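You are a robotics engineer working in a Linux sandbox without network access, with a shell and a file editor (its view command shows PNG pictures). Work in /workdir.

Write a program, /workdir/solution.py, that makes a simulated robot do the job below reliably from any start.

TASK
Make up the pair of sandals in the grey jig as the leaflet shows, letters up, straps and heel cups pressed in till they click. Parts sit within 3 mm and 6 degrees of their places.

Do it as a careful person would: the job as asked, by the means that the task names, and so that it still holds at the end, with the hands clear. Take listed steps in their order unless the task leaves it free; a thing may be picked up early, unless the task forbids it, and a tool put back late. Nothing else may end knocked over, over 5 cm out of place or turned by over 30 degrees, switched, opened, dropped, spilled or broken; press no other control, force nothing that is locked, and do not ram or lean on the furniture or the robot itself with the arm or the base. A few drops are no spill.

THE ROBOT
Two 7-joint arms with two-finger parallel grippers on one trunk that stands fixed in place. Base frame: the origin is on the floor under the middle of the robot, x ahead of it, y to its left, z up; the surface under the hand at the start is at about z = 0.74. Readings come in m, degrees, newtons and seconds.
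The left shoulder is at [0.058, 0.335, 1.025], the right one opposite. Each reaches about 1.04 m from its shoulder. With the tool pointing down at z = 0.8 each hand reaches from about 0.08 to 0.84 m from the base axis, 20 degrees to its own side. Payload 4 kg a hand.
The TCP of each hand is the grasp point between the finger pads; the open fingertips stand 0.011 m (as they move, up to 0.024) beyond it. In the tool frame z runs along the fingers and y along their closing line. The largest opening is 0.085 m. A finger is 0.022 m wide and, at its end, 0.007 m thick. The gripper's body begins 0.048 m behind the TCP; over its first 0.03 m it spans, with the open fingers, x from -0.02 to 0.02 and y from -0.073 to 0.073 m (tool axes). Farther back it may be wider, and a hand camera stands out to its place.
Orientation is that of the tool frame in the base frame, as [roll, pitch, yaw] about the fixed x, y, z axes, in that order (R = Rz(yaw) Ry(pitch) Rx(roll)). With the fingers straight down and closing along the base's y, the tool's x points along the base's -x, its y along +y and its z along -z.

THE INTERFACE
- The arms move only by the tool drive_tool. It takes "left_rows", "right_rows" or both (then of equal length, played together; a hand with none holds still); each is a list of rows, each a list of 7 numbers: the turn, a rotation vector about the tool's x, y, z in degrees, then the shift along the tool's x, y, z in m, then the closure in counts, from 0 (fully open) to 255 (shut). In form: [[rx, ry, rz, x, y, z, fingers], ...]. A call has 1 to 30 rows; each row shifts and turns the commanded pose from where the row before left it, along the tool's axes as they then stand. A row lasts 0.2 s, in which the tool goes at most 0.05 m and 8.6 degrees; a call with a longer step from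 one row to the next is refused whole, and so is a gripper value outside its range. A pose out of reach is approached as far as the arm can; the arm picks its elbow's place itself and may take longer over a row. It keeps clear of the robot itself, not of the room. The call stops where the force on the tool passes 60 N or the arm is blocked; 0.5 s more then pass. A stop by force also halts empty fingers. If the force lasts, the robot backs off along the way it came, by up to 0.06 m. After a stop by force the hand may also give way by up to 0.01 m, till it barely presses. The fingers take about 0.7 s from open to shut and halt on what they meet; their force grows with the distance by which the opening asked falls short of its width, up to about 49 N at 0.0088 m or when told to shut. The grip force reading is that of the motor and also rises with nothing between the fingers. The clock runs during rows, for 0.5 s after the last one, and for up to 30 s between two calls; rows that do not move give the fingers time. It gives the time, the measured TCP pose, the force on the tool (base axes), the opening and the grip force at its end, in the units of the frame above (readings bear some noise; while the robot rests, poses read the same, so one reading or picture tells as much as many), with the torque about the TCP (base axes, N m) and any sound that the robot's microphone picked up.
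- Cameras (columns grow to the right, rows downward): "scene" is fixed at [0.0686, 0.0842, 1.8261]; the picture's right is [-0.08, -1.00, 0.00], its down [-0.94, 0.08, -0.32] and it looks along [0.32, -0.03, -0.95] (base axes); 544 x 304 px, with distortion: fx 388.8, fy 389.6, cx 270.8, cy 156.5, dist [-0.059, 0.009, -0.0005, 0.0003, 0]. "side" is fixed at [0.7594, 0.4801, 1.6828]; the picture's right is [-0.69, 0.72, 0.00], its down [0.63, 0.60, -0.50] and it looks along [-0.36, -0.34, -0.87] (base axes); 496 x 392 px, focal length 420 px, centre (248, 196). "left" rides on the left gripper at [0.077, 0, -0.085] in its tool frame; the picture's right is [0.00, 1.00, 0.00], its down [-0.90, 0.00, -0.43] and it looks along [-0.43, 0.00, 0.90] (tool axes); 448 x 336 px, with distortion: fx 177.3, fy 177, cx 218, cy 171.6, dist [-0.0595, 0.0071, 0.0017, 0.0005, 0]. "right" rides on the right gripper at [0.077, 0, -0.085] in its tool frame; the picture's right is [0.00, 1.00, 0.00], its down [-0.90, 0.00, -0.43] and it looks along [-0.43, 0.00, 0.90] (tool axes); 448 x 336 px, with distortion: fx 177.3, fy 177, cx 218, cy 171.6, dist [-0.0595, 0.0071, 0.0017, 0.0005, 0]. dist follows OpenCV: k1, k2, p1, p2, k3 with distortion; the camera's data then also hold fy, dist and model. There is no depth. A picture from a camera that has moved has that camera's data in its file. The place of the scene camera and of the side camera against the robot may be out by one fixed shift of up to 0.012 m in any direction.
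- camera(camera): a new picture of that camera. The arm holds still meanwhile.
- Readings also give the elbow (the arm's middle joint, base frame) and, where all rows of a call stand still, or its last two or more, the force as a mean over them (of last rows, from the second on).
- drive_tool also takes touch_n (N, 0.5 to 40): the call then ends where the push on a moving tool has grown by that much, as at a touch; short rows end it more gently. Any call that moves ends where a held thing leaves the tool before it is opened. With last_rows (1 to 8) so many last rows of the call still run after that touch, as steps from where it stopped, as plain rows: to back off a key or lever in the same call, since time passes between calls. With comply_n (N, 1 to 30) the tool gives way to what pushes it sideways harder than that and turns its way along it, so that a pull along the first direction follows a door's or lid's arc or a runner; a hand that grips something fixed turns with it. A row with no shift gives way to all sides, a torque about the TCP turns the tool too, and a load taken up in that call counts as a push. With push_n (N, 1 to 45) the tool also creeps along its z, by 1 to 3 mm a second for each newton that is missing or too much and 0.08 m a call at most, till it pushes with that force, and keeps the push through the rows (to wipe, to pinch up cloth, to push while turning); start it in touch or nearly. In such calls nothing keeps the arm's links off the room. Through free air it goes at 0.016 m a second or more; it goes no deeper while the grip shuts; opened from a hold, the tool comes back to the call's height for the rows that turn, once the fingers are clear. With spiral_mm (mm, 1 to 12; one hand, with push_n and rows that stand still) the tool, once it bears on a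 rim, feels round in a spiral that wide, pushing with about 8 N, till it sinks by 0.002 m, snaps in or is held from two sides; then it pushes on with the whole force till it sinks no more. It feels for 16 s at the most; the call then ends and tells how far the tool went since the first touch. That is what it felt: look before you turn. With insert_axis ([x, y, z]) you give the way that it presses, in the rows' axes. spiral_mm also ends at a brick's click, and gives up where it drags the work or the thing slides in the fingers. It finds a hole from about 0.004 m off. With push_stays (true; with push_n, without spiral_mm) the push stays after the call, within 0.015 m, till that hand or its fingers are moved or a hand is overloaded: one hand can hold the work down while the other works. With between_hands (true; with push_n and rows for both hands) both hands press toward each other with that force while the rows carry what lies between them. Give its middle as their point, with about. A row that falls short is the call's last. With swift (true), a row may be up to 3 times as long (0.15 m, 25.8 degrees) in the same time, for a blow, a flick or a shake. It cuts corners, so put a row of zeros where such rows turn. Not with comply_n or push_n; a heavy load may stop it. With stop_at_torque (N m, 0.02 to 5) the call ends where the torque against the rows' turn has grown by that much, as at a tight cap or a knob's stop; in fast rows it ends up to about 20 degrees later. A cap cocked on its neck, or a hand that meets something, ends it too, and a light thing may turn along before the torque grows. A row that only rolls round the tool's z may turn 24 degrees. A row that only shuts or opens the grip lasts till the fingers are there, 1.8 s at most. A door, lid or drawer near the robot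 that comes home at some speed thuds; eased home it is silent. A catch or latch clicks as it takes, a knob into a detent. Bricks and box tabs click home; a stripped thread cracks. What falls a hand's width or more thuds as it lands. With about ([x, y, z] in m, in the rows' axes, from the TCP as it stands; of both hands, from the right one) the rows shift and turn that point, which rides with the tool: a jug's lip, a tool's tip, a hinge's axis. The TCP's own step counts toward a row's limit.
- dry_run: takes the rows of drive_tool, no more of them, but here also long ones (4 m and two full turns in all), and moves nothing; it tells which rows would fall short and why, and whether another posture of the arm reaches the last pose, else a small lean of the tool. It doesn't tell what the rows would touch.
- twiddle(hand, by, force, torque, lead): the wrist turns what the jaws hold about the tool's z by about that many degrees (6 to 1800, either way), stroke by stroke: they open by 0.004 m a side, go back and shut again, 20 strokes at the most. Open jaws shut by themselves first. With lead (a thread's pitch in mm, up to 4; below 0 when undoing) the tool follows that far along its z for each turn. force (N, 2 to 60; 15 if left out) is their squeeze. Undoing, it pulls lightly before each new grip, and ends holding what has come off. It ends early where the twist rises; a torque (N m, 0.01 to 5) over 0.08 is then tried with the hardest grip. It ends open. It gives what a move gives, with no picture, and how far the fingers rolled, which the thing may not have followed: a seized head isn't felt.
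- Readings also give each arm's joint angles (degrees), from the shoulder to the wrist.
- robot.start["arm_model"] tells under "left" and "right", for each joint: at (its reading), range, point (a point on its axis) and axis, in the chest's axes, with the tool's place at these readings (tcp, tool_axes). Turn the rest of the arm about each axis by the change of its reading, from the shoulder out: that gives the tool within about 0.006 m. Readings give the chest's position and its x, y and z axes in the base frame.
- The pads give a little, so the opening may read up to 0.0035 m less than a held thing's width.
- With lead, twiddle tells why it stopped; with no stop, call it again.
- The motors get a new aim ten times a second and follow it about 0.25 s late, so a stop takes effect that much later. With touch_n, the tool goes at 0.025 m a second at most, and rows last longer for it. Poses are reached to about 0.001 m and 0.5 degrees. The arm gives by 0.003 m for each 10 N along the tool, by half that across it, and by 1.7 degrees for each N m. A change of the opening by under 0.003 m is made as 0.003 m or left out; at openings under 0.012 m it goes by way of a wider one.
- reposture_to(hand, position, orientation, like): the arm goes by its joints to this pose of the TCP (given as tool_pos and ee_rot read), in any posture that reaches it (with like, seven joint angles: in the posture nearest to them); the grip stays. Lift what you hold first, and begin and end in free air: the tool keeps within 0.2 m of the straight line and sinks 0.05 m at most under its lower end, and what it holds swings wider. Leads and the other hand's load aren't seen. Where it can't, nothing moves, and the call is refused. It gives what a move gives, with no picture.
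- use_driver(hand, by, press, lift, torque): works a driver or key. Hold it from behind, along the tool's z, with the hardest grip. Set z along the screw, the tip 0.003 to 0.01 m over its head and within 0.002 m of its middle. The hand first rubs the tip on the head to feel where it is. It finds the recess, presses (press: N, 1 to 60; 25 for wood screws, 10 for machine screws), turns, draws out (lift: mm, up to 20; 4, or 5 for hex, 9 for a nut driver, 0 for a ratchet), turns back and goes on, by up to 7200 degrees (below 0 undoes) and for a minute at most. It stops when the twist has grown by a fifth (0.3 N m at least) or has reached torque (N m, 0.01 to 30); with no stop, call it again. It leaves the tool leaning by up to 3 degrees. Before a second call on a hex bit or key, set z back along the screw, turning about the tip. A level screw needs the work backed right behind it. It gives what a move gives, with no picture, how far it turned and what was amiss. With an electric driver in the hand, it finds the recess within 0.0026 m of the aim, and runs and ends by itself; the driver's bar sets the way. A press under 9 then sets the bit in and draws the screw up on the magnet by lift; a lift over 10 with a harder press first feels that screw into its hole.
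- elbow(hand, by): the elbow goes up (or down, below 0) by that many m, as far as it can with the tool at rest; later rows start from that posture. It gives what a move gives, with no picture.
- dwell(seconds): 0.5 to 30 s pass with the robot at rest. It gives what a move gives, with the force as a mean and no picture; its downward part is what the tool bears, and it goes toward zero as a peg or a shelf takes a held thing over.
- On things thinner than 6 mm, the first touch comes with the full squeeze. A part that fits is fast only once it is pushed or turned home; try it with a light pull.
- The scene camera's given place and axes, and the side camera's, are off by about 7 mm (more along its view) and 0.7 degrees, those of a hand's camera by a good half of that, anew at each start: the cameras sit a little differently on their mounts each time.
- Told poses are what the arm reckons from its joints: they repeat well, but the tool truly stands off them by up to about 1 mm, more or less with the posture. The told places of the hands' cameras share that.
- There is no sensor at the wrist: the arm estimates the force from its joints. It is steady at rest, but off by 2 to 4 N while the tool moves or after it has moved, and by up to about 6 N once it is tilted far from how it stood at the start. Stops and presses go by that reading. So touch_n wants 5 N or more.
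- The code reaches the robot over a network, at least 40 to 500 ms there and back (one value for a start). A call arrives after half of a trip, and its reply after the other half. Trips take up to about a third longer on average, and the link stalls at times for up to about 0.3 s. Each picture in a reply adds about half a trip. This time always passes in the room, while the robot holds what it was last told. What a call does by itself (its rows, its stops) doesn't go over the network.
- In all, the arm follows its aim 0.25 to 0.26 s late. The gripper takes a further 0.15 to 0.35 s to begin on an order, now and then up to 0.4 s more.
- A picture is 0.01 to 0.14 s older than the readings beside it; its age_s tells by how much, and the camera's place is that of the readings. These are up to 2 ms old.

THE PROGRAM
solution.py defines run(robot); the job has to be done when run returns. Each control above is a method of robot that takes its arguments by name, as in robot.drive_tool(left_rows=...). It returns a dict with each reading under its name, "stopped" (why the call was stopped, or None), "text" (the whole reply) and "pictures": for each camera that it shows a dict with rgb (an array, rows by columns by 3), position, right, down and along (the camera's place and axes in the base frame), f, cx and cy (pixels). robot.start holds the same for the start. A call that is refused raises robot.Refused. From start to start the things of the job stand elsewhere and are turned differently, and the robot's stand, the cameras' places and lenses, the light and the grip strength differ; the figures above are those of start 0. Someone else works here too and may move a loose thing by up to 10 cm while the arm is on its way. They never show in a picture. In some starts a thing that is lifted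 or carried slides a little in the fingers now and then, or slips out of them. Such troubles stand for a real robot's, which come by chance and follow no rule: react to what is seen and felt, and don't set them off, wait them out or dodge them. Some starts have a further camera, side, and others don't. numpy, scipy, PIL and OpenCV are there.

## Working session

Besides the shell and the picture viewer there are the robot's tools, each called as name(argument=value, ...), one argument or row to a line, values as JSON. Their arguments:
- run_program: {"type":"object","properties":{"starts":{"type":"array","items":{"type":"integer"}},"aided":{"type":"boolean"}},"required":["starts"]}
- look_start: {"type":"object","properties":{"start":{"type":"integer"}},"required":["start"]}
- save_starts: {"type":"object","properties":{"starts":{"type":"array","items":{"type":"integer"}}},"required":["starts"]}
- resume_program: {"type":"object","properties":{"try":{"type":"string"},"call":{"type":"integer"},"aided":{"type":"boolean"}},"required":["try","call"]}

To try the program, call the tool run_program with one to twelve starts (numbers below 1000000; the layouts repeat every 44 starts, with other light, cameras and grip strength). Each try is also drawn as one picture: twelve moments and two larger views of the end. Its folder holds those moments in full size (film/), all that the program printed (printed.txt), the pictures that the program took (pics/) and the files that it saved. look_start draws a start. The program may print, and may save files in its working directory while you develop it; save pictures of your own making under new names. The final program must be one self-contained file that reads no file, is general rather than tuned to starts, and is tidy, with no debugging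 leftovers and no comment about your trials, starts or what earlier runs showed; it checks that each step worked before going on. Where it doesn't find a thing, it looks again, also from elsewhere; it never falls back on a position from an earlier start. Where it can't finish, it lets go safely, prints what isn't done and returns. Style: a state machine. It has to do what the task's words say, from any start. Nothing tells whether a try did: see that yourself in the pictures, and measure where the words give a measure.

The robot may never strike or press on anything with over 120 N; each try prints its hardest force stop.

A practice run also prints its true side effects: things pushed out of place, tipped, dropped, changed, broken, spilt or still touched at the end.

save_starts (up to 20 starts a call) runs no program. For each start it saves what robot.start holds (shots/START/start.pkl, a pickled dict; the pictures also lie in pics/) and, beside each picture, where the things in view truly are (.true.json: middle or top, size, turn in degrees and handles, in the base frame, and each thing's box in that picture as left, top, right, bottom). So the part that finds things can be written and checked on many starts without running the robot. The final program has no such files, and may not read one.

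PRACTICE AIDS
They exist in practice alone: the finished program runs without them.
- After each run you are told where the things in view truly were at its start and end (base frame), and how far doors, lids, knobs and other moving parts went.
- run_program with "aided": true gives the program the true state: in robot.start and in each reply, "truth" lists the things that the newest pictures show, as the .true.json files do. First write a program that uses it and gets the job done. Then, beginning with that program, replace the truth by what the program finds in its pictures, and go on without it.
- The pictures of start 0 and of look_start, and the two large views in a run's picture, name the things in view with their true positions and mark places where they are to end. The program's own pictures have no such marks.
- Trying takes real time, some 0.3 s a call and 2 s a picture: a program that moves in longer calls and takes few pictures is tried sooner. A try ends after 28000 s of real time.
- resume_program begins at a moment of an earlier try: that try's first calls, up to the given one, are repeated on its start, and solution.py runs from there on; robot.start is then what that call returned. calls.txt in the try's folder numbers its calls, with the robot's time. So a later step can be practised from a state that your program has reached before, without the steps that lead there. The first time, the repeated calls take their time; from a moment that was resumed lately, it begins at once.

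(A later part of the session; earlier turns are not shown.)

```bash
cd /workdir; cat src/20_vision.py src/30_find.py
```

```text
# ---------------------------------------------------------------- pictures

# Each colour's hue, saturation and brightness: where the likeness rises from and to, and falls from and to.
ANY, LIT = (-900, -800, 800, 900), (0.05, 0.12, 8, 9)
COLOURS = {"red": ((-25, -12, 5.5, 17), (0.25, 0.55, 2, 3), LIT),
           "orange": ((12, 18, 26.5, 31.5), (0.55, 0.71, 2, 3), LIT),
           "yellow": ((34, 42, 58, 70), (0.42, 0.62, 2, 3), LIT),
           "green": ((60, 105, 160, 180), (0.17, 0.37, 2, 3), LIT),
           "blue": ((206, 217, 240, 260), (0.12, 0.42, 2, 3), LIT),
           "black": (ANY, (-2, -1, 0.15, 0.35), (-2, -1, 0.2, 0.45)),
           "white": (ANY, (-2, -1, 0.22, 0.36), (0.3, 0.8, 8, 9)),
           "cork": ((23, 29, 36, 42), (0.35, 0.5, 2, 3), LIT),
           "grey": (ANY, (-2, -1, 0.14, 0.28), (0.15, 0.3, 8, 9)),
           "tan": ((26, 34, 55, 70), (0.12, 0.25, 0.5, 0.6), LIT),
           "slate": ((180, 198, 220, 240), (0.12, 0.25, 2, 3), LIT)}
JIG_COLOUR = np.array([0.537, 0.569, 0.543])


def likeness(rgb, colour):
    """How well each pixel of a float picture has the colour, from 0 to 1."""
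    hue, saturation, value = cv2.split(cv2.cvtColor(rgb, cv2.COLOR_RGB2HSV))
    channels = (hue + 60) % 360 - 60, saturation + (value - 0.5) / 4, value  # highlights are paler
    return np.minimum.reduce([np.interp(channel, knots, (0, 1, 1, 0))
                              for channel, knots in zip(channels, COLOURS[colour])])


class Camera:
    """What has been learnt about one hand's camera: its true mount, its colour balance and where
    it sees the bench. Every other pose is given in the bench's frame."""

    def __init__(self):
        self.mount, self.gains, self.bench = CAMERA_MOUNT, np.ones(3, np.float32), shift(AHEAD)


@dataclass
class Edges:
    """Points on a shape's edges, how their pictures move across the edge as they move (px per mm),
    and how far off the edge was seen (px, nan where none was)."""
    points: np.ndarray
    slopes: np.ndarray
    gaps: np.ndarray

    @staticmethod
    def joined(many):
        return Edges(*(np.concatenate(column) for column in zip(*((e.points, e.slopes, e.gaps) for e in many))))

    def jacobian(self, pivot):
        return np.hstack([np.radians(np.cross(self.points - pivot, self.slopes)), self.slopes])

    def support(self, within=1.2):
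        """The share of the points whose edge is seen where it should be."""
        return np.sum(np.abs(self.gaps) < within) / max(len(self.gaps), 12)


class View:
    """One picture of a hand's camera."""

    def __init__(self, picture, camera, opening):
        self.camera, self.opening, self.raw = camera, opening, np.asarray(picture["rgb"])
        told = frame(picture["right"], picture["down"], picture["along"], 1000 * np.array(picture["position"]))
        self.tool_in_base = rigid(told) @ inverse(CAMERA_MOUNT)
        self.focal = np.array([picture["f"], picture.get("fy", picture["f"])])
        self.middle = np.array([picture["cx"], picture["cy"]]) - 0.5
        self.lens = np.array(picture.get("dist", np.zeros(5)), float)
        self.size = np.array(self.raw.shape[1::-1])

    @property
    def tool(self):
        return inverse(self.camera.bench) @ self.tool_in_base

    @property
    def pose(self):
        return self.tool @ self.camera.mount

    @property
    def eye(self):
        return self.pose[:3, 3]

    @cached_property
    def rgb(self):
        return cv2.GaussianBlur(self.raw.astype(np.float32) / 255, (0, 0), 0.5)

    @cached_property
    def past_hand(self):
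        """A mask of the pixels that surely show something else than the hand."""
        hand = Shape([corners(limits) for limits in gripper_boxes(self.opening)[:FRONT_BOXES]])
        return 1 - cv2.dilate(self.silhouette(hand, self.tool)[0], np.ones((13, 13), np.uint8))

    def unclipped(self, colours):
        """The colours with their highlights, which the camera flattens, drawn out again."""
        return colours + 1.5 * np.maximum(0, colours - 0.88 * self.camera.gains)

    def mask(self, colour):
        return (likeness(self.unclipped(self.rgb * self.camera.gains), colour) > 0.5).astype(np.uint8)

    def sample(self, pixels):
        pixels = np.clip(pixels, -9, 9999).astype(np.float32)
        colours = cv2.remap(self.rgb, pixels, None, cv2.INTER_CUBIC, borderMode=cv2.BORDER_REPLICATE)
        return np.maximum(colours, 0) * self.camera.gains

    def distortion(self, flat):
        k1, k2, p1, p2, k3 = self.lens
        x, y = flat[..., 0], flat[..., 1]
        r = x * x + y * y
        radial = r * (k1 + r * (k2 + r * k3))
        return np.stack([x * radial + 2 * p1 * x * y + p2 * (r + 2 * x * x),
                         y * radial + 2 * p2 * x * y + p1 * (r + 2 * y * y)], axis=-1)

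    def project(self, points):
        local = moved(inverse(self.pose), points)
        flat = np.clip(local[..., :2] / np.maximum(local[..., 2:], 1), -3, 3)
        return (flat + self.distortion(flat)) * self.focal + self.middle

    def rays(self, pixels):
        seen = flat = (np.asarray(pixels) - self.middle) / self.focal
        for _ in range(8):
            flat = seen - self.distortion(flat)
        return unit(np.insert(flat, 2, 1, axis=-1) @ self.pose[:3, :3].T)

    def in_picture(self, points):
        pixels = self.project(points)
        return np.all((pixels > 2) & (pixels < self.size - 3), axis=-1)

    def sees(self, points, screens=()):
        """Which points are in the picture and hidden neither by the hand nor by the screens,
        each of which is a pose with boxes."""
        seen = self.in_picture(points)
        for pose, boxes in [(self.tool, gripper_boxes(self.opening)[:FRONT_BOXES]), *screens]:
            back = inverse(pose)
            seen[seen] = ~behind_boxes(moved(back, self.eye), moved(back, points[seen]), boxes)
        return seen

    def silhouette(self, shape, pose, zoom=1):
        """The shape's mask, its vertices in that mask, and the sides of its pieces' outlines."""
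        pixels = (self.project(moved(pose, shape.vertices)) * zoom).astype(np.float32)
        fixed = np.round(pixels * 16).astype(np.int32)
        mask, sides = np.zeros(self.size[::-1] * zoom, np.uint8), []
        for first, end in zip(shape.starts, shape.starts[1:]):
            hull = (first + cv2.convexHull(pixels[first:end], returnPoints=False)[:, 0]).tolist()
            cv2.fillConvexPoly(mask, fixed[hull], 1, shift=4)
            sides += zip(hull, hull[1:] + hull[:1])
        return mask, pixels, np.array(sides)

    def outline(self, shape, pose):
        """Points on the shape's outline, and the outward directions there in the picture."""
        zoom = 3
        mask, pixels, sides = self.silhouette(shape, pose, zoom)
        run = np.r_[0, np.cumsum(length(pixels[sides[:, 1]] - pixels[sides[:, 0]]))]
        stations = np.arange(0.5, run[-1], max(1.5 * zoom, run[-1] / 1500))
        side = np.searchsorted(run, stations) - 1
        share = ((stations - run[side]) / (run[side + 1] - run[side]))[:, None]
        a, b = sides[side].T
        along = pixels[b] - pixels[a]
        normals = unit(along[:, ::-1] * (1, -1))
        free = np.ones(len(a), bool)
        for step in (0.7, 2.0):
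            probe = np.round(pixels[a] + share * along + normals * step * zoom).astype(int)
            free &= mask[tuple(np.clip(probe, 0, self.size * zoom - 1).T[::-1])] == 0
        points = shape.vertices[a] + share * (shape.vertices[b] - shape.vertices[a])
        return moved(pose, points[free]), normals[free]

    def facing_marks(self, marks, pose):
        """The marks that face the camera: points, outward directions in the picture, contrasts."""
        points = moved(pose, marks[:, :3])
        outward, face = marks[:, 3:6] @ pose[:3, :3].T, marks[:, 6:9] @ pose[:3, :3].T
        along = self.project(points + 0.5 * np.cross(outward, face)) - self.project(points)
        facing = np.sum(unit(self.eye - points) * face, axis=1) > 0.2
        return points[facing], unit(along[:, ::-1] * (1, -1))[facing], marks[facing, 9]

    def edges(self, shape, pose, reach, screens=(), off_colour=0.0, on_hand=False):
        """Looks for the shape's edges within reach (px) of where the pose puts them; off_colour is
        what an edge counts for at which the shape's colour does not end."""
        marks, (rim, rim_normals) = shape.marks, (np.zeros((0, 3)), np.zeros((0, 2)))
        if marks is None:
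            sight = unit(moved(inverse(pose), self.eye) - shape.centre)
            marks, (rim, rim_normals) = shape.creases[shape.creases[:, 3:6] @ sight > 0.25], self.outline(shape, pose)
        points, normals, contrast = self.facing_marks(marks, pose)
        points, normals = np.vstack([rim, points]), np.vstack([rim_normals, normals])
        seen = self.in_picture(points) if on_hand else self.sees(points, screens)
        points, normals, contrast = points[seen], normals[seen], np.r_[np.zeros(len(rim)), contrast][seen, None]
        if not len(points):
            return Edges(points, points, np.zeros(0))
        steps = np.arange(-reach - 1.5, reach + 1.6, 0.5)
        colours = self.sample(self.project(points)[:, None] + normals[:, None] * steps[:, None])
        change = np.gradient(colours, axis=1) / (colours.mean(axis=(1, 2), keepdims=True) + 0.08)
        brightness = change.mean(axis=2)
        tint = length(change - brightness[..., None])
        strength = np.where(contrast == 0, np.hypot(brightness, tint), contrast * brightness)
        merit = np.sqrt(np.abs(strength[:, 3:-3]))
        if on_rim := seen[:len(rim)].sum():
            like = likeness(self.unclipped(colours[:on_rim]), shape.colour)
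            fading = np.maximum(like[:, :-6], like[:, 1:-5]) - np.minimum(like[:, 5:-1], like[:, 6:])
            merit[:on_rim] *= np.where(fading > 0.35, 1, off_colour)
        gaps = best_peaks(strength[:, 2:-2], merit, steps[3:-3])
        local = moved(inverse(self.pose), points)
        slopes = np.column_stack([normals, -np.sum(normals * local[:, :2], axis=1) / local[:, 2]])
        return Edges(points, (slopes * self.focal[0] / local[:, 2:]) @ self.pose[:3, :3].T, gaps)


def best_peaks(strength, merit, steps):
    """For each profile of edge strength, the step of the nearby peak with most merit."""
    before, here, after = strength[:, :-2], strength[:, 1:-1], strength[:, 2:]
    merit = merit * (here >= before) * (here > after) * (here > 0.015) * np.exp(-(steps / (steps[-1] + 1)) ** 2)
    best = np.arange(len(merit)), merit.argmax(axis=1)
    bend = np.minimum(before[best] - 2 * here[best] + after[best], -1e-9)
    return np.where(merit[best] > 0, steps[best[1]] + 0.25 * (before[best] - after[best]) / bend, np.nan)


def robust_step(jacobian, gaps, scale, stiffness, strain=0.0):
    """The least-squares step that closes the gaps, with little regard for those far beyond the
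    scale, against springs of that stiffness that already bear the strain."""
    found = np.isfinite(gaps)
    jacobian, gaps, step = jacobian[found], gaps[found], np.zeros(jacobian.shape[1])
    for _ in range(4):
        weighted = jacobian.T / (1 + ((gaps - jacobian @ step) / scale) ** 2)
        step = np.linalg.solve(weighted @ jacobian + np.diag(stiffness), weighted @ gaps - stiffness * strain)
    return step


# How stiffly a pose keeps to its first guess, for turns about and shifts along x, y, z.
FREE = np.zeros(6)
LEVEL = np.array([1e6, 1e6, 20, 2, 2, 10])
HELD = np.array([8, 8, 8, 25, 10, 25])
SLIDING = np.array([20, 0.3, 20, 0.5, 10, 0.5])
DAMPING = np.array([0.05, 0.05, 0.05, 0.3, 0.3, 0.3])
COARSE, FINE = (9, 7, 5, 4, 3), (3, 2, 2)


def fit(shape, pose, views, screens=(), reaches=COARSE + FINE, stiffness=FREE, axes=ORIGIN, off_colour=0.0):
    """Draws the shape's pose onto its edges in the views; gives the pose and those edges."""
    axes, offset, springs = np.kron(np.eye(2), axes[:3, :3]), np.zeros(6), stiffness + DAMPING
    for reach in reaches:
        edges = Edges.joined([view.edges(shape, pose, reach, screens, off_colour) for view in views])
        pivot = moved(pose, shape.centre)
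        with_swelling = np.column_stack([edges.jacobian(pivot) @ axes, np.ones(len(edges.gaps))])
        step = robust_step(with_swelling, edges.gaps, reach / 4, np.r_[springs, 10 if reach < 4 else 1e3],
                           np.r_[offset * stiffness / springs, 0])[:6]
        pose, offset = nudged(pose, axes @ step, pivot), offset + step
    return pose, Edges.joined([view.edges(shape, pose, 2, screens, off_colour) for view in views])


def fit_hold(shape, hold, view):
    """A held shape's pose in the tool's frame. It counts as having slid only if that fits clearly better."""
    squash = inverse(hold) @ np.diag([1, view.opening / (view.opening + shape.give), 1, 1]) @ hold

    def fitted(guess, reaches, stiffness):
        pose, edges = fit(shape, view.tool @ guess @ squash, [view], (), reaches, stiffness, view.tool, 0.6)
        return inverse(view.tool) @ pose @ inverse(squash), edges.support(0.8)

    best, support = fitted(hold, FINE, HELD)
    to_beat, pivot = support + 0.1, 15 * Z if isinstance(shape, Sole) else moved(hold, shape.centre)
    for pitch, x, z in [(0, 0, 0), *itertools.product((-8, 8), (-5, 5), (-5, 5))]:
        if to_beat < 0.85:
            other, support = fitted(nudged(hold, np.array([0, pitch, 0, x, 0, z]), pivot), COARSE[1:] + FINE, SLIDING)
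            distance, angle = shape.difference(other, hold)
            rise = moved(view.tool @ (other - hold), shape.centre)[2]
            if (score := support - distance / 200 - angle / 300 - max(0, rise - 1.5) / 15) > to_beat:
                best, to_beat = other, score
    return best


def rough_mount(view):
    """The shift of the camera on its mount that best explains where the fingertips show."""
    marks = pad_shape(view.opening).marks
    offsets = lattice(box((-9, 9), (-9, 9), (-12, 12)), 0.9)
    inside, outside = (view.sample(view.project(moved(view.tool, points - offsets[:, None]))).mean(axis=2)
                       for points in (marks[:, :3] - marks[:, 3:6], marks[:, :3] + marks[:, 3:6]))
    contrast = np.clip((inside - outside) / (inside + outside + 0.02), -0.1, 0.25)
    evenness = np.abs(inside / (np.median(inside, axis=1, keepdims=True) + 1e-3) - 1).clip(0, 1)
    return shift(offsets[(contrast - 0.1 * evenness).mean(axis=1).argmax()]) @ view.camera.mount


def calibrate(camera, views):
    """Fits the camera's mount to the fingertips and, with it, the bench's pose to the fixtures;
    sets the gains so that the jig shows in its own grey. Tells whether the fixtures were seen."""
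    stiffness = np.r_[np.full(3, 4.0), np.full(3, 0.2), 1e7, 1e7, np.full(4, 0.01)]
    camera.mount, guess = CAMERA_MOUNT, camera.bench
    camera.mount = rough_mount(views[0])
    for reach in (9, 7, 5, 4, 3, 2, 2, 2):
        rows, gaps = [], []
        for view in views:
            axes = np.kron(np.eye(2), view.pose[:3, :3])
            pads = view.edges(pad_shape(view.opening), view.tool, 3, on_hand=True)
            fixtures = view.edges(BENCH, ORIGIN, reach)
            rows += [np.hstack([-pads.jacobian(view.eye) @ axes, np.zeros((len(pads.gaps), 6))]),
                     np.hstack([-fixtures.jacobian(view.eye) @ axes, fixtures.jacobian(0)])]
            gaps += [pads.gaps, fixtures.gaps]
        error = inverse(CAMERA_MOUNT) @ camera.mount
        strain = np.r_[rotation_vector(error), error[:3, 3], np.zeros(6)]
        step = robust_step(np.vstack(rows), np.concatenate(gaps), reach / 5, stiffness, strain)
        camera.mount = camera.mount @ shift(step[3:6]) @ turn(step[:3])
        camera.bench = camera.bench @ shift(step[9:]) @ turn(step[6:9])
    if Edges.joined([view.edges(BENCH, ORIGIN, 2) for view in views]).support() < 0.55:
        camera.mount, camera.bench = CAMERA_MOUNT, guess
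        return False
    points = lattice(box((-100, 100), (-110, 110), (12, 12)), 12)
    colours = np.vstack([view.sample(view.project(points)[None])[0][view.sees(points)] for view in views])
    camera.gains = (camera.gains * JIG_COLOUR / np.median(colours, axis=0)).astype(np.float32)
    return True


# ---------------------------------------------------------------- finding things

class TopView:
    """The pictures laid onto a level plane, each spot from the one that sees it most steeply."""

    def __init__(self, views, limits, height, pitch):
        self.corner, self.pitch = np.r_[limits[0, :2], height], pitch
        cells = np.indices(((limits[1] - limits[0])[:2] / pitch).astype(int)).transpose(1, 2, 0)
        points = self.corner + np.insert(cells * pitch, 2, 0, axis=-1)
        self.rgb, steepest = np.zeros(points.shape, np.float32), np.zeros(points.shape[:2])
        for view in views:
            pixels = view.project(points).astype(np.float32)
            steep = unit(view.eye - points)[..., 2] * cv2.remap(view.past_hand, pixels, None, cv2.INTER_NEAREST)
            better = steep > np.maximum(steepest, 0.4)
            self.rgb[better], steepest[better] = view.sample(pixels)[better], steep[better]
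        self.seen = steepest > 0

    def matches(self, patches, headings, count):
        """The poses at which patches, each a colour with convex pieces, stand out best."""
        half = int(max(length(piece).max() for _, pieces in patches for piece in pieces) / self.pitch) + 4
        scores = np.zeros((len(headings), *self.seen.shape), np.float32)
        for colour, pieces in patches:
            like = np.where(self.seen, likeness(self.rgb, colour), 0.2).astype(np.float32)
            for score, heading in zip(scores, headings):
                inside = np.zeros((2 * half + 1,) * 2, np.float32)
                for piece in pieces:
                    cells = np.round(moved(turn(Z, heading), piece)[:, 1::-1] / self.pitch + half)
                    cv2.fillConvexPoly(inside, cv2.convexHull(cells.astype(np.int32)), 1)
                border = cv2.dilate(inside, np.ones((7, 7), np.uint8)) - inside
                score += cv2.filter2D(like, -1, inside / inside.sum() - border / border.sum(),
                                      borderType=cv2.BORDER_CONSTANT)
        best, poses = scores.max(axis=0), []
        while len(poses) < count and best.max() > 0.15:
            i, j = np.unravel_index(best.argmax(), best.shape)
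            poses.append(shift(self.corner + (i * self.pitch, j * self.pitch, 0))
                         @ turn(Z, headings[scores[:, i, j].argmax()]))
            cv2.circle(best, (int(j), int(i)), int(60 / self.pitch), 0, -1)
        return poses


def guess_bench(views):
    """Where the jig, the holders and the racks show together."""
    patches = [(colour, [corners(limits) for limits in boxes])
               for colour, boxes in (("grey", [JIG]), ("tan", HOLDERS), ("slate", RACKS))]
    top_view = TopView(views, box((-400, 400), (-750, 750), (0, 0)), 12, 5)
    poses = top_view.matches(patches, np.arange(-45, 46, 1.5), 1)
    return poses[0] @ shift(0, 0, -12) if poses else ORIGIN


def find_leaflet(views):
    """The box in which the leaflet stands; where its foot doesn't show, all that is behind the jig."""
    top_view = TopView(views, box((130, 240), (-440, 440), (0, 0)), 0, 2)
    paper = (likeness(top_view.rgb, "grey") + likeness(top_view.rgb, "white") > 0.5) & top_view.seen
    cells = np.argwhere(cv2.morphologyEx(paper.astype(np.uint8), cv2.MORPH_OPEN, np.ones((2, 40), np.uint8)))
    if not len(cells) or np.ptp(cells[:, 1]) < 150:
        return box((150, 450), (-400, 400), (0, LEAFLET_HEIGHT))
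    low, high = top_view.corner[:2] + top_view.pitch * np.array([cells.min(axis=0), cells.max(axis=0)])
    return box((low[0] - 4, 450), (low[1] - 40, high[1] + 40), (0, LEAFLET_HEIGHT))


def views_of(point, views, count=4):
    """The nearest views that show the point."""
    around = point + ring(0, 0, 0, 20, 6)
    showing = [view for view in views if view.sees(around).mean() > 0.8]
    return sorted(showing, key=lambda view: length(view.eye - point))[:count]


def blobs(view, colour):
    """The patches of a colour over the work area: their pixels, their places and their areas."""
    mask = view.mask(colour)
    count, labels = cv2.connectedComponents(cv2.dilate(mask, np.ones((3, 3), np.uint8)))
    pixels, labels = np.argwhere(mask)[:, ::-1], labels[mask > 0]
    for label in np.flatnonzero(np.bincount(labels, minlength=count) >= 12):
        own = pixels[labels == label]
        ray = view.rays((own.min(axis=0) + own.max(axis=0)) / 2)
        distance = (view.eye[2] - 18) / max(-ray[2], 0.1)
        place = view.eye + ray * distance
        if within(WORK_AREA, place):
            yield own, place, len(own) * (distance / view.focal[0]) ** 2 * (ray @ view.pose[:3, 2]) ** 3


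def guess_poses(shape, place, sightings, count=6):
    """Poses that bring the shape's body onto patches of pixels, each given with its view. From
    many starting turns, its points and the patches' rays are drawn to their nearest partners."""
    body = thinned(shape.cloud, shape.radius / 5.5) - shape.centre
    body = body[np.linspace(0, len(body) - 1, 70).astype(int)]
    turns = Rotation.random(160, random_state=0).as_matrix()
    centres = np.tile(place, (len(turns), 1))
    sightings = [(view, view.rays(pixels[np.linspace(0, len(pixels) - 1, 70).astype(int)]))
                 for view, pixels in sightings]
    for scale, stiffness in ((30, 1e6), (15, 300), (10, 30), (8, 30), (6, 30), (5, 30), (4, 30), (3, 30), (3, 30)):
        arms = body @ turns.transpose(0, 2, 1)
        normal, pull, costs = np.diag([stiffness] * 3 + [0.3] * 3), 0, 0
        for view, rays in sightings:
            closeness = unit(arms + centres[:, None] - view.eye) @ rays.T
            paired_arms = np.hstack([arms, np.take_along_axis(arms, closeness.argmax(axis=1)[..., None], axis=1)])
            paired_rays = np.hstack([rays[closeness.argmax(axis=2)], np.broadcast_to(rays, (len(turns), 70, 3))])
            offsets = paired_arms + centres[:, None] - view.eye
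            misses = length(np.cross(offsets, paired_rays))
            costs = costs + np.log1p((misses / scale) ** 2).mean(axis=1)
            across = unit(np.cross(paired_rays, view.pose[:3, 0]))
            for direction in (across, np.cross(paired_rays, across)):
                jacobian = np.concatenate([np.cross(paired_arms, direction), direction], axis=2)
                weighted = (jacobian / (1 + (misses[..., None] / scale) ** 2)).transpose(0, 2, 1)
                normal = normal + weighted @ jacobian
                pull = pull - weighted @ np.sum(offsets * direction, axis=2, keepdims=True)
        steps = 1.4 * np.linalg.solve(normal, pull)[..., 0]
        turns, centres = Rotation.from_rotvec(steps[:, :3]).as_matrix() @ turns, centres + steps[:, 3:]
    poses = []
    for index in np.argsort(costs):
        pose = frame(*turns[index].T, centres[index]) @ shift(-shape.centre)
        if len(poses) < count and all(shape.difference(pose, other)[1] > 20 for other in poses):
            poses.append(pose)
    return poses
```

```bash
cd /workdir; cat src/35_scene.py src/50_arm.py src/60_plan.py
```

```text
# ---------------------------------------------------------------- what is where

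@dataclass(eq=False)
class Part:
    name: str
    pose: np.ndarray
    fitted: bool = False

    @property
    def shape(self):
        return SHAPES[self.name]

    @property
    def centre(self):
        return moved(self.pose, self.shape.centre)

    @property
    def cloud(self):
        return moved(self.pose, self.shape.cloud)


class Relief:
    """Heights over the bench, in cells of 1 mm."""
    CORNER, SIZE = np.array([-300, -800]), np.array([760, 1600])

    def __init__(self, parts=(), boxes=(), leaflet=None, floor=0.0):
        self.heights = np.full(self.SIZE, floor, np.float32)
        for limits in boxes:
            self.raise_to(limits, limits[1, 2])
        if leaflet is not None:
            slope = LEAFLET_SLOPE * (np.arange(self.SIZE[0]) + self.CORNER[0] - leaflet[0, 0])
            self.raise_to(leaflet, np.minimum(slope, LEAFLET_HEIGHT)[:, None])
        for part in parts:
            np.maximum.at(self.heights, self.cells(part.cloud), part.cloud[:, 2])
        self.spread = {}

    def cells(self, points):
        return tuple(np.clip(points[..., i] + (0.5 - self.CORNER[i]), 0, self.SIZE[i] - 1).astype(int) for i in (0, 1))

    def raise_to(self, limits, heights):
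        area = tuple(slice(low, high + 1) for low, high in self.cells(limits))
        self.heights[area] = np.maximum(self.heights[area], np.broadcast_to(heights, self.SIZE)[area])

    def under(self, points, radius=1):
        """The greatest height within the radius of each point."""
        if radius not in self.spread:
            kernel = length(np.indices((2 * radius + 1,) * 2).T - radius) < radius + 0.5
            self.spread[radius] = cv2.dilate(self.heights, kernel.astype(np.uint8))
        return self.spread[radius][self.cells(points)]

    def room(self, poses, points, radius):
        """For each pose, how far the points stay above everything within the radius."""
        placed = moved(poses.astype(np.float32), points.astype(np.float32))
        return (placed[..., 2] - self.under(placed, radius)).min(axis=-1)


class Scene:
    """The parts whose places are known, and the leaflet."""

    def __init__(self):
        self.parts, self.leaflet = [], find_leaflet([])

    def named(self, name):
        return [part for part in self.parts if part.name == name]

    def loose(self, but=None):
        return [part for part in self.parts if not part.fitted and part is not but]

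    def missing(self, name):
        return (1 if isinstance(SHAPES[name], Sole) else 2) - len(self.named(name))

    def relief(self, *but):
        return Relief([part for part in self.parts if part not in but], [*FIXTURES, *NEIGHBOURS], self.leaflet)

    def screens(self, point, but=None):
        """What may hide something at the point."""
        near = [(part.pose, part.shape.boxes) for part in self.parts
                if part is not but and length(part.centre - point) < part.shape.radius + 70]
        return [(pose, boxes + [[0.7], [-0.7]]) for pose, boxes in [(ORIGIN, FIXTURES), *near]]

    def best_fit(self, shape, guesses, views, but=None):
        """The best pose that the guesses lead to, and the share of its edges that is seen, less a
        penalty where it would stick in the fixtures."""
        best = None, 0
        for guess in guesses:
            place = moved(guess, shape.centre)
            showing = views_of(place, views)
            if showing:
                pose, edges = fit(shape, guess, showing, self.screens(place, but))
                penalty = np.interp(depth_in(SOLIDS, moved(pose, shape.body)), (2.5, 5, 9), (0, 0.1, 0.6))
                best = max(best, (pose, edges.support() - penalty), key=lambda result: result[1])
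        return best

    def refit(self, part, views):
        """Follows a part that has stayed about where it was; tells whether it has."""
        guesses = [part.pose]
        if isinstance(part.shape, Cushion):
            guesses += [shift(part.centre) @ turn(axis, 55) for axis in (Z, *ring(0, 0, 0, 1, 5))]
        pose, support = self.best_fit(part.shape, guesses, views, part)
        if support > part.shape.least_support:
            part.pose = pose
        return support > part.shape.least_support

    def coloured_things(self, shape, views):
        """Yields the best fit of the shape to each patch of its colour that no known part explains."""
        patches = [(view, *blob) for view in views for blob in blobs(view, shape.colour)
                   if not within(self.leaflet, blob[1])]
        tried = [part.centre for part in self.parts if part.shape is shape]
        for view, _, place, area in sorted(patches, key=lambda patch: length(patch[0].eye - patch[2])):
            if 100 < area < 3.5 * shape.radius ** 2 and all(length(place - other) > shape.radius for other in tried):
                tried.append(place)
                sightings = []
                for other in views_of(place, views):
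                    near = [pixels for seer, pixels, spot, _ in patches
                            if seer is other and length(spot - place) < shape.radius + 10]
                    sightings += [(other, np.vstack(near))] if near else []
                if len(sightings) > 1:
                    yield self.best_fit(shape, guess_poses(shape, place, sightings), views)

    def soles(self, shape, views):
        """Yields the best fit of a sole to each of the places that look most like it."""
        top_view = TopView(views, WORK_AREA, 24, 3)
        for guess in top_view.matches([(shape.colour, shape.pieces)], np.arange(0, 360, 6), 4):
            yield self.best_fit(shape, [guess @ shift(0, 0, -4) @ turn(X, roll) for roll in (0, 20, -20)], views)

    def search(self, name, views):
        """Adds the parts of that name which show in the views, as far as any are missing."""
        shape = SHAPES[name]
        if self.missing(name):
            fits = (self.soles if isinstance(shape, Sole) else self.coloured_things)(shape, views)
            for pose, support in sorted(fits, key=lambda result: -result[1]):
                if support > shape.least_support and self.missing(name):
                    found = Part(name, pose)
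                    if all(length(found.centre - part.centre) > shape.radius * 0.8 for part in self.named(name)):
                        self.parts.append(found)

    def update(self, parts, views):
        """Finds these parts afresh in the views, and any others that are missing."""
        for part in parts:
            if not self.refit(part, views):
                self.parts.remove(part)
        for name in reversed(SHAPES):
            self.search(name, views)


# ---------------------------------------------------------------- the arms

SHOULDER = np.array([58.0, 335.0, 1025.0])
UPPER_ARM, FOREARM, WRIST_TO_TOOL = 421.0, 314.0, 309.0
NEAREST, FARTHEST = 250.0, 722.0  # from the shoulder to the wrist
DOWN = turn(X, 180)  # fingers down, the camera on the far side
REST = np.array([330.0, 540.0, 1040.0])
REST_JOINTS = [-105, 20, -80, 100, 20, 76, 35]
DETOURS = [(450, 450, 1180), (330, 540, 1200), (480, 330, 1200), (250, 650, 1150)]


def swing_and_heading(pose):
    """A tool's turn, split into the swing of its fingers from straight down and its heading."""
    swing = unit(np.cross(-Z, pose[:3, 2])) * angle_between(-Z, pose[:3, 2])
    level = turn(-swing) @ pose
    return swing, np.degrees(np.arctan2(level[1, 0], level[0, 0]))


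def sweep(start, end, long_way):
    """Tool poses on the straight line to the end; the heading goes the short or the long way round."""
    (swing, heading), (end_swing, end_heading) = swing_and_heading(start), swing_and_heading(end)
    change = wrapped(end_heading - heading)
    change -= long_way * np.copysign(360, change)
    count = int(max(abs(change) / 36, length(end_swing - swing) / 36, length((end - start)[:3, 3]) / 120)) + 1
    return [shift(start[:3, 3] + share * (end - start)[:3, 3]) @ turn(swing + share * (end_swing - swing))
            @ turn(Z, heading + share * change) @ DOWN for share in np.arange(1, count + 1) / count]


def in_steps(start, poses, stride, degrees):
    """The way through the poses, cut into steps no longer than these."""
    steps = []
    for end in poses:
        way, rotation = (end - start)[:3, 3], rotation_vector(inverse(start) @ end)
        count = int(max(length(way) / stride, length(rotation) / degrees)) + 1
        steps += [shift(share * way) @ start @ turn(share * rotation) for share in np.arange(1, count + 1) / count]
        start = end
    return steps


def row(step, opening):
    """A step of the tool and an opening of its fingers, as the robot takes them."""
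    return np.r_[rotation_vector(step), step[:3, 3] / 1000, 255 * (1 - opening / OPEN)].tolist()


class Arm:
    """One arm with its gripper and camera."""

    def __init__(self, robot, hand):
        self.robot, self.hand, self.camera = robot, hand, Camera()
        self.shoulder = SHOULDER * (1, SIDE[hand], 1)
        self.asked_opening, self.bias, self.clicked = OPEN, np.zeros(3), False
        self.note(robot.start)

    def note(self, reply):
        self.reply = reply
        self.position = 1000 * np.array(reply[f"{self.hand}_tool_pos"])
        axes = Rotation.from_euler("xyz", reply[f"{self.hand}_ee_rot"], degrees=True).as_matrix()
        self.tool_in_base = frame(*axes.T, self.position + self.bias)
        self.opening = 1000 * reply[f"{self.hand}_width"]
        *_, bend, twist = reply[f"{self.hand}_joint angles"]
        self.twist, self.tangled = -SIDE[self.hand] * twist, bend < 0
        self.clicked |= "snap" in reply["text"] or "click" in reply["text"]

    @property
    def pose(self):
        return inverse(self.camera.bench) @ self.tool_in_base

    @property
    def holds(self):
        return self.reply[f"{self.hand}_grasp_force"] > 3 and self.opening > 0.4

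    @property
    def resting_pose(self):
        return inverse(self.camera.bench) @ shift(REST * (1, SIDE[self.hand], 1)) @ DOWN

    def rest(self):
        """Goes out of the other arm's way into a posture far from the joints' ends, if need be by a detour."""
        for way in [[REST]] + [[detour, REST] for detour in DETOURS]:
            with suppress(self.robot.Refused):
                for position in np.array(way) * (1, SIDE[self.hand], 1) / 1000:
                    self.note(self.robot.reposture_to(hand=self.hand, position=position.tolist(),
                                                      orientation=[180, 0, 0], like=REST_JOINTS))
                return

    def look(self):
        view = View(self.robot.camera(camera=self.hand)["pictures"][self.hand], self.camera, self.opening)
        self.tool_in_base = view.tool_in_base
        self.bias = view.tool_in_base[:3, 3] - self.position
        return view

    def posture(self, tools):
        """For tool poses, with the elbow up and a little out: how far the wrist is from the
        shoulder, how far it is bent and how far the hand is twisted."""
        tools = self.camera.bench @ tools
        way = tools[..., :3, 3] - WRIST_TO_TOOL * tools[..., :3, 2] - self.shoulder
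        span, along = length(way)[..., None], unit(way)
        level = unit(np.cross(Z, along))
        elbow_side = unit(np.cross(along, level) + 0.6 * SIDE[self.hand] * level)
        cosine = np.clip((span ** 2 + FOREARM ** 2 - UPPER_ARM ** 2) / (2 * span * FOREARM), -1, 1)
        forearm = cosine * along - np.sqrt(1 - cosine ** 2) * elbow_side
        x, y, z = np.moveaxis(np.sum(tools[..., :3, :3] * forearm[..., None], axis=-2), -1, 0)
        return span[..., 0], np.degrees(np.arccos(np.clip(z, -1, 1))), np.degrees(np.arctan2(y, x))

    def strain(self, tools):
        """How awkward tool poses are: 0 for easy ones, infinite for those out of reach."""
        span, bend, twist = self.posture(tools)
        strain = (np.interp(span, (NEAREST, 320, 670, FARTHEST), (1, 0, 0, 1)) + np.interp(bend, (95, 115), (0, 1))
                  + np.interp(np.abs(twist), (0, 140, 180), (0, 0.1, 0.5)))
        return np.where((span > NEAREST) & (span < FARTHEST) & (bend < 115), strain, np.inf)

    def within_reach(self, tool):
        """The tool pose, moved level toward or away from the shoulder as far as need be."""
        way = moved(tool, -WRIST_TO_TOOL * Z) - moved(inverse(self.camera.bench), self.shoulder)
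        level, farthest = way * (1, 1, 0), np.sqrt(max(FARTHEST ** 2 - way[2] ** 2, NEAREST ** 2))
        return shift(unit(level) * np.clip(length(level), NEAREST, farthest) - level) @ tool

    def rows(self, poses):
        return [row(inverse(a) @ b, self.asked_opening) for a, b in zip([self.pose, *poses], poses)]

    def can_follow(self, poses):
        try:
            return "every row is in reach" in self.robot.dry_run(**{f"{self.hand}_rows": self.rows(poses)})["text"]
        except self.robot.Refused:
            return False

    def drive(self, rows, **options):
        for first in range(0, len(rows), 30):
            self.note(self.robot.drive_tool(**{f"{self.hand}_rows": rows[first:first + 30]}, **options))
            if self.reply["stopped"]:
                return False
        return True

    def follow(self, poses, stride=45, **options):
        """Moves the tool through the poses; tells whether it went all the way unstopped."""
        return self.drive(self.rows(in_steps(self.pose, poses, stride, 8)), **options)

    def feel(self, poses, touch):
        """Moves slowly through the poses, one by one, up to a touch; gives the distance left."""
        for pose in poses:
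            if not self.follow([pose], stride=3, touch_n=touch):
                break
        return length((self.pose - poses[-1])[:3, 3])

    def stay(self, rows, **options):
        return self.drive([row(ORIGIN, self.asked_opening)] * rows, **options)

    def grip(self, opening):
        """Sets the fingers; they open slowly from what they hold, lest it spring away."""
        if opening != self.asked_opening:
            letting_go = self.holds and opening > self.opening
            stages = np.arange(self.opening, opening, 4) if letting_go else []
            self.asked_opening = float(opening)
            self.drive([row(ORIGIN, stage) for stage in [*stages] + [opening] * (2 if opening > self.opening else 4)])


# ---------------------------------------------------------------- planning

STANDOFF = 30.0
STEEPEST_TILT = 62.0
TIP_ROOM, BODY_ROOM = 0.7, 3.0
BRUSH = 1.8  # how much of that room a grasp may lack where there is no better one


@lru_cache(maxsize=None)
def hand_points(opening):
    """Points on the fingertips, and sparser ones on the rest of the hand."""
    def skin(limits, pitch):
        points = lattice(limits, pitch)
        return points[~within(limits, points)]
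    boxes = gripper_boxes(opening)
    tips = np.vstack([skin(limits, 4.4) for limits in boxes[:TIP_BOXES]])
    tips = tips[(tips[:, 2] > fingertip(opening) - 9) | (np.abs(tips[:, 0]) > 7)]
    return tips, np.vstack([skin(limits, 16 if limits[0, 2] > -200 else 40) for limits in boxes[TIP_BOXES:]])


def hand_room(relief, tools, openings, margin=1, body=True):
    """For each tool pose, how far the hand could sink before it comes too close to anything."""
    openings = np.broadcast_to(np.round(np.minimum(openings, OPEN)), len(tools))
    room = np.zeros(len(tools))
    for opening in np.unique(openings):
        some, (tips, rest) = openings == opening, hand_points(opening)
        room[some] = relief.room(tools[some], tips, margin) - TIP_ROOM
        if body:
            room[some] = np.minimum(room[some], relief.room(tools[some], rest, 8) - BODY_ROOM)
    return room


@lru_cache(maxsize=None)
def grasps_of(shape):
    """All the ways to hold a shape: tool poses in its frame, widths between the pads and costs."""
    grasps = []
    for pinch in shape.pinches:
        sideways = unit(np.cross(Z, pinch.axis)) if abs(pinch.axis[2]) < 0.999 else X
        base = frame(sideways, pinch.axis, np.cross(sideways, pinch.axis), np.mean(pinch.patch, axis=0))
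        for pitch in pinch.pitches:
            pose = base @ turn(Y, pitch)
            patch, cloud = moved(inverse(pose), pinch.patch), moved(inverse(pose), shape.cloud)
            for aside in pinch.asides:
                lane = cloud[np.abs(cloud[:, 0] - aside) < PAD_HALF_WIDTH + 0.5]
                for depth in (-0.5, 0.7, 1.7, 2.7, 3.7, 5, 6.5, 9):
                    inset = np.minimum(PAD_HALF_WIDTH - np.abs(patch[:, 0] - aside), depth - patch[:, 2])
                    cover = np.clip(inset / 2 + 0.25, 0, 1).mean()
                    ys = lane[lane[:, 2] < depth + 0.5, 1]
                    held, others = ys[np.abs(ys) < pinch.reach], ys[np.abs(ys) >= pinch.reach]
                    if cover > 0.35 and len(held) and np.all(np.abs(others) > pinch.reach + 4 + FINGER_THICKNESS):
                        width = np.ptp(held)
                        tool = pose @ shift(aside, held.min() + width / 2, depth - fingertip(width))
                        cost = pinch.cost + 1.6 * (1 - cover) + 0.03 * abs(aside)
                        grasps += [(tool, width, cost), (tool @ turn(Z, 180), width, cost)]
    return tuple(np.array(column) for column in zip(*grasps))


def tilt_cost(fingers_up):
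    """What it costs to tilt the tool so that its fingers have this upward part."""
    tilt = np.degrees(np.arccos(np.clip(-fingers_up, -1, 1)))
    return np.where(tilt < STEEPEST_TILT, 0.003 * tilt + 0.5 * (tilt / 60) ** 2, np.inf)


@dataclass
class Plan:
    """How a part is to be taken to a goal."""
    arm: Arm
    goal: np.ndarray  # the part's pose there
    grasp: np.ndarray  # the tool's pose in the part's frame
    width: float
    opening: float
    drop: float  # how far above the goal the part is let go
    cost: float

    @property
    def release(self):
        return shift(Z * self.drop) @ self.goal @ self.grasp


class Planner:
    """Plans the moving of one part among all the others."""

    def __init__(self, scene, part, arms, failures, without=None):
        self.part, self.shape, self.arms, self.failures = part, part.shape, arms, failures
        self.relief = scene.relief(part, without)

    def effort(self, arm, tools):
        """What tool poses cost the arm, the more the nearer they are to ones that have failed."""
        effort = arm.strain(tools) + 0.003 * np.maximum(0, -SIDE[arm.hand] * tools[:, 1, 3])
        for failed in (pose for culprit, pose in self.failures if culprit is arm):
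            alike = np.sum(tools[:, :3, :3] * failed[:3, :3], axis=(1, 2)) > 1 + 2 * np.cos(np.radians(20))
            effort += 1.0 * (alike & (length(tools[:, :3, 3] - failed[:3, 3]) < 30))
        return effort

    def pickups(self, pose, goals, like):
        """The best grasps that are free where the part lies: poses, widths, openings and costs."""
        grasps, widths, costs = grasps_of(self.shape)
        ups = np.unique(np.round(goals[:, 2, :3], 2), axis=0)
        costs = costs + tilt_cost(grasps[:, :3, 2] @ pose[2, :3]) + tilt_cost(grasps[:, :3, 2] @ ups.T).min(axis=1)
        if like is not None:
            costs = costs + np.interp(length(rotation_vector(inverse(like) @ pose @ grasps)), (8, 180), (0, 6))
        index = np.flatnonzero(np.isfinite(costs))
        room = hand_room(self.relief, pose @ grasps[index], widths[index], body=False)
        costs[index] += 2.0 * (room < 0)
        index = np.tile(index[room > -BRUSH], 2)
        gaps = np.repeat((12.0, 6.0), len(index) // 2)
        tools, openings = pose @ grasps[index], np.minimum(widths[index] + gaps, OPEN)
        costs = costs[index] + 0.4 * (gaps < 10)
        for margin, least, penalty in ((1, -BRUSH, np.inf), (1, 0, 3.0), (2, 0, 0.5), (4, 0, 0.3)):
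            costs[hand_room(self.relief, tools, openings, margin, body=False) < least] += penalty
        best = np.argsort(costs)[:min(1200, np.isfinite(costs).sum())]
        for back in (0, STANDOFF):
            best = best[hand_room(self.relief, tools[best] @ shift(0, 0, -back), openings[best]) > -BRUSH]
        best = best[:400]
        return grasps[index[best]], widths[index[best]], openings[best], costs[best]

    def deliver(self, pickups, pose, goals, most_drop):
        """The best plan that takes the part from the pose to one of the goals by one of the pickups."""
        grasps, widths, openings, costs = pickups
        plans = []
        for arm in self.arms if len(grasps) else ():
            which, where = np.indices((len(grasps), len(goals))).reshape(2, -1)
            starts, ends = pose @ grasps, goals[where] @ grasps[which]
            totals = ((costs + self.effort(arm, starts))[which] + self.effort(arm, ends)
                      + np.where(np.isfinite(tilt_cost(ends[:, 2, 2])), 0, np.inf)
                      + np.abs(arm.posture(starts)[2][which] - arm.posture(ends)[2]) / 700)
            best = np.argsort(totals)[:min(800, np.isfinite(totals).sum())]
            which, where, ends, totals = which[best], where[best], ends[best], totals[best]
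            drops = -np.minimum.reduce([hand_room(self.relief, ends, openings[which], 2), np.zeros(len(best)),
                                        hand_room(self.relief, ends, widths[which] - self.shape.give, 2, False)])
            totals += np.where(drops < most_drop, 0.6 * drops / most_drop, np.inf)
            if np.isfinite(totals).any():
                i = totals.argmin()
                plans.append(Plan(arm, goals[where[i]], grasps[which[i]], widths[which[i]], openings[which[i]],
                                  drops[i], totals[i]))
        return min(plans, key=lambda plan: plan.cost, default=None)

    def plan(self, pose, goal, most_drop, like=None, pickups=None):
        """The best plan from the pose to the goal, or None; like is a tool pose to keep close to."""
        goals = goal @ self.shape.symmetries
        return self.deliver(pickups or self.pickups(pose, goals, like), pose, goals, most_drop)

    def free_rests(self):
        """Poses in which a sole would lie on a free pair of rests, each with a cost."""
        spots = [shift(50, y, 20) for y in REST_ROWS]
        return [(length(spot[:3, 3] - self.part.centre) / 900, spot) for spot in spots
                if self.relief.room(spot, self.shape.cloud, 6) > -0.5]

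    def free_spots(self, lyings):
        """Poses in which the part would lie like this on a free spot off the jig, each with a cost."""
        heights = self.relief.heights
        even = (cv2.morphologyEx(heights, cv2.MORPH_GRADIENT, np.ones((3, 3), np.uint8)) == 0).astype(np.uint8)
        allowed = Relief(boxes=[BENCH_TOP, JIG], floor=-1).heights == 0
        freedom = cv2.distanceTransform(even * allowed, cv2.DIST_L2, 5)
        spots = lattice(BENCH_TOP * (1, 1, 0), 5)
        spots = spots[freedom[self.relief.cells(spots)] > 14]
        spots[:, 2] = self.relief.under(spots)
        found, tried = [], []
        for heading, lying in itertools.product(range(0, 360, 30), lyings):
            lying = turn(Z, heading) @ lying @ shift(-self.shape.centre)
            if any(self.shape.difference(lying, other)[1] < 1 for other in tried):
                continue
            tried.append(lying)
            outline = moved(lying, thinned(self.shape.vertices, 4))
            margins = freedom[self.relief.cells(spots[:, None] + outline)].min(axis=1)
            costs = np.where(margins > 4, 0.04 * np.maximum(0, 20 - margins), np.inf)
            costs += length(spots - self.part.centre) / 900 + length(spots) / 1500
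            for _ in range(5):
                if np.isfinite(costs).any():
                    spot = spots[costs.argmin()]
                    found.append((costs.min(), shift(spot - Z * outline[:, 2].min()) @ lying))
                    costs[length(spots - spot) < 60] = np.inf
        return sorted(found, key=lambda pair: pair[0])

    def parking(self, step=None, held=None, away=0):
        """The best plan that lays the part down at least that far away, if possible so that the
        step can go on from there. Its cost includes that of the step."""
        as_it_is = frame(*self.part.pose[:3, :3].T, 0 * Z)
        choices = ([self.free_rests()] if isinstance(self.shape, Sole)
                   else map(self.free_spots, [*self.shape.lyings, [as_it_is]]))
        for rank, spots in enumerate(choices):
            if plan := self.best_parking(spots, step, held, away):
                plan.cost += 3 * rank
                return plan
        return None

    def best_parking(self, spots, step, held, away):
        spots = [(cost, spot) for cost, spot in spots if self.shape.difference(spot, self.part.pose)[0] > away]
        if not spots:
            return None
        most_drop = self.shape.parking_drop + (10 if held else 0)
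        goals = np.vstack([spot @ self.shape.symmetries for _, spot in spots])
        pickups = held or self.pickups(self.part.pose, goals, None)
        for i, (cost, spot) in enumerate(spots):
            onward = step and i < 36 and self.plan(spot, step.goal, step.most_drop)
            spots[i] = cost + (onward.cost if onward else 6), spot
        plans = []
        for cost, spot in sorted(spots, key=lambda pair: pair[0]):
            plan = len(plans) < 6 and self.plan(self.part.pose, spot, most_drop, pickups=pickups)
            if plan:
                plan.cost += cost
                plans.append(plan)
        return min(plans, key=lambda plan: plan.cost, default=None)


def routes(arm, start, end, relief, load=None):
    """The two ways, by the sense in which the hand turns, from one tool pose up, over everything
    and down to another; the likelier one first. The load is points in the tool's frame."""
    twist = arm.twist if start is None else arm.posture(start)[2]
    start = arm.pose if start is None else start
    change = wrapped(swing_and_heading(end)[1] - swing_and_heading(start)[1])
    likely = abs(arm.posture(end)[2] - twist - change) > 180
    for long_way in (likely, not likely):
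        poses = [start, *map(arm.within_reach, sweep(start, end, long_way)[:-1]), end]
        samples = np.array(in_steps(start, poses, 10, 4))
        room = hand_room(relief, samples, arm.opening, 8)
        if load is not None:
            room = np.minimum(room, relief.room(samples, load, 8))
        cruise = np.max(samples[:, 2, 3] + 12 - room, where=room < 12, initial=-np.inf)
        yield [shift(Z * max(0, cruise - pose[2, 3])) @ pose for pose in poses] + [end]
```

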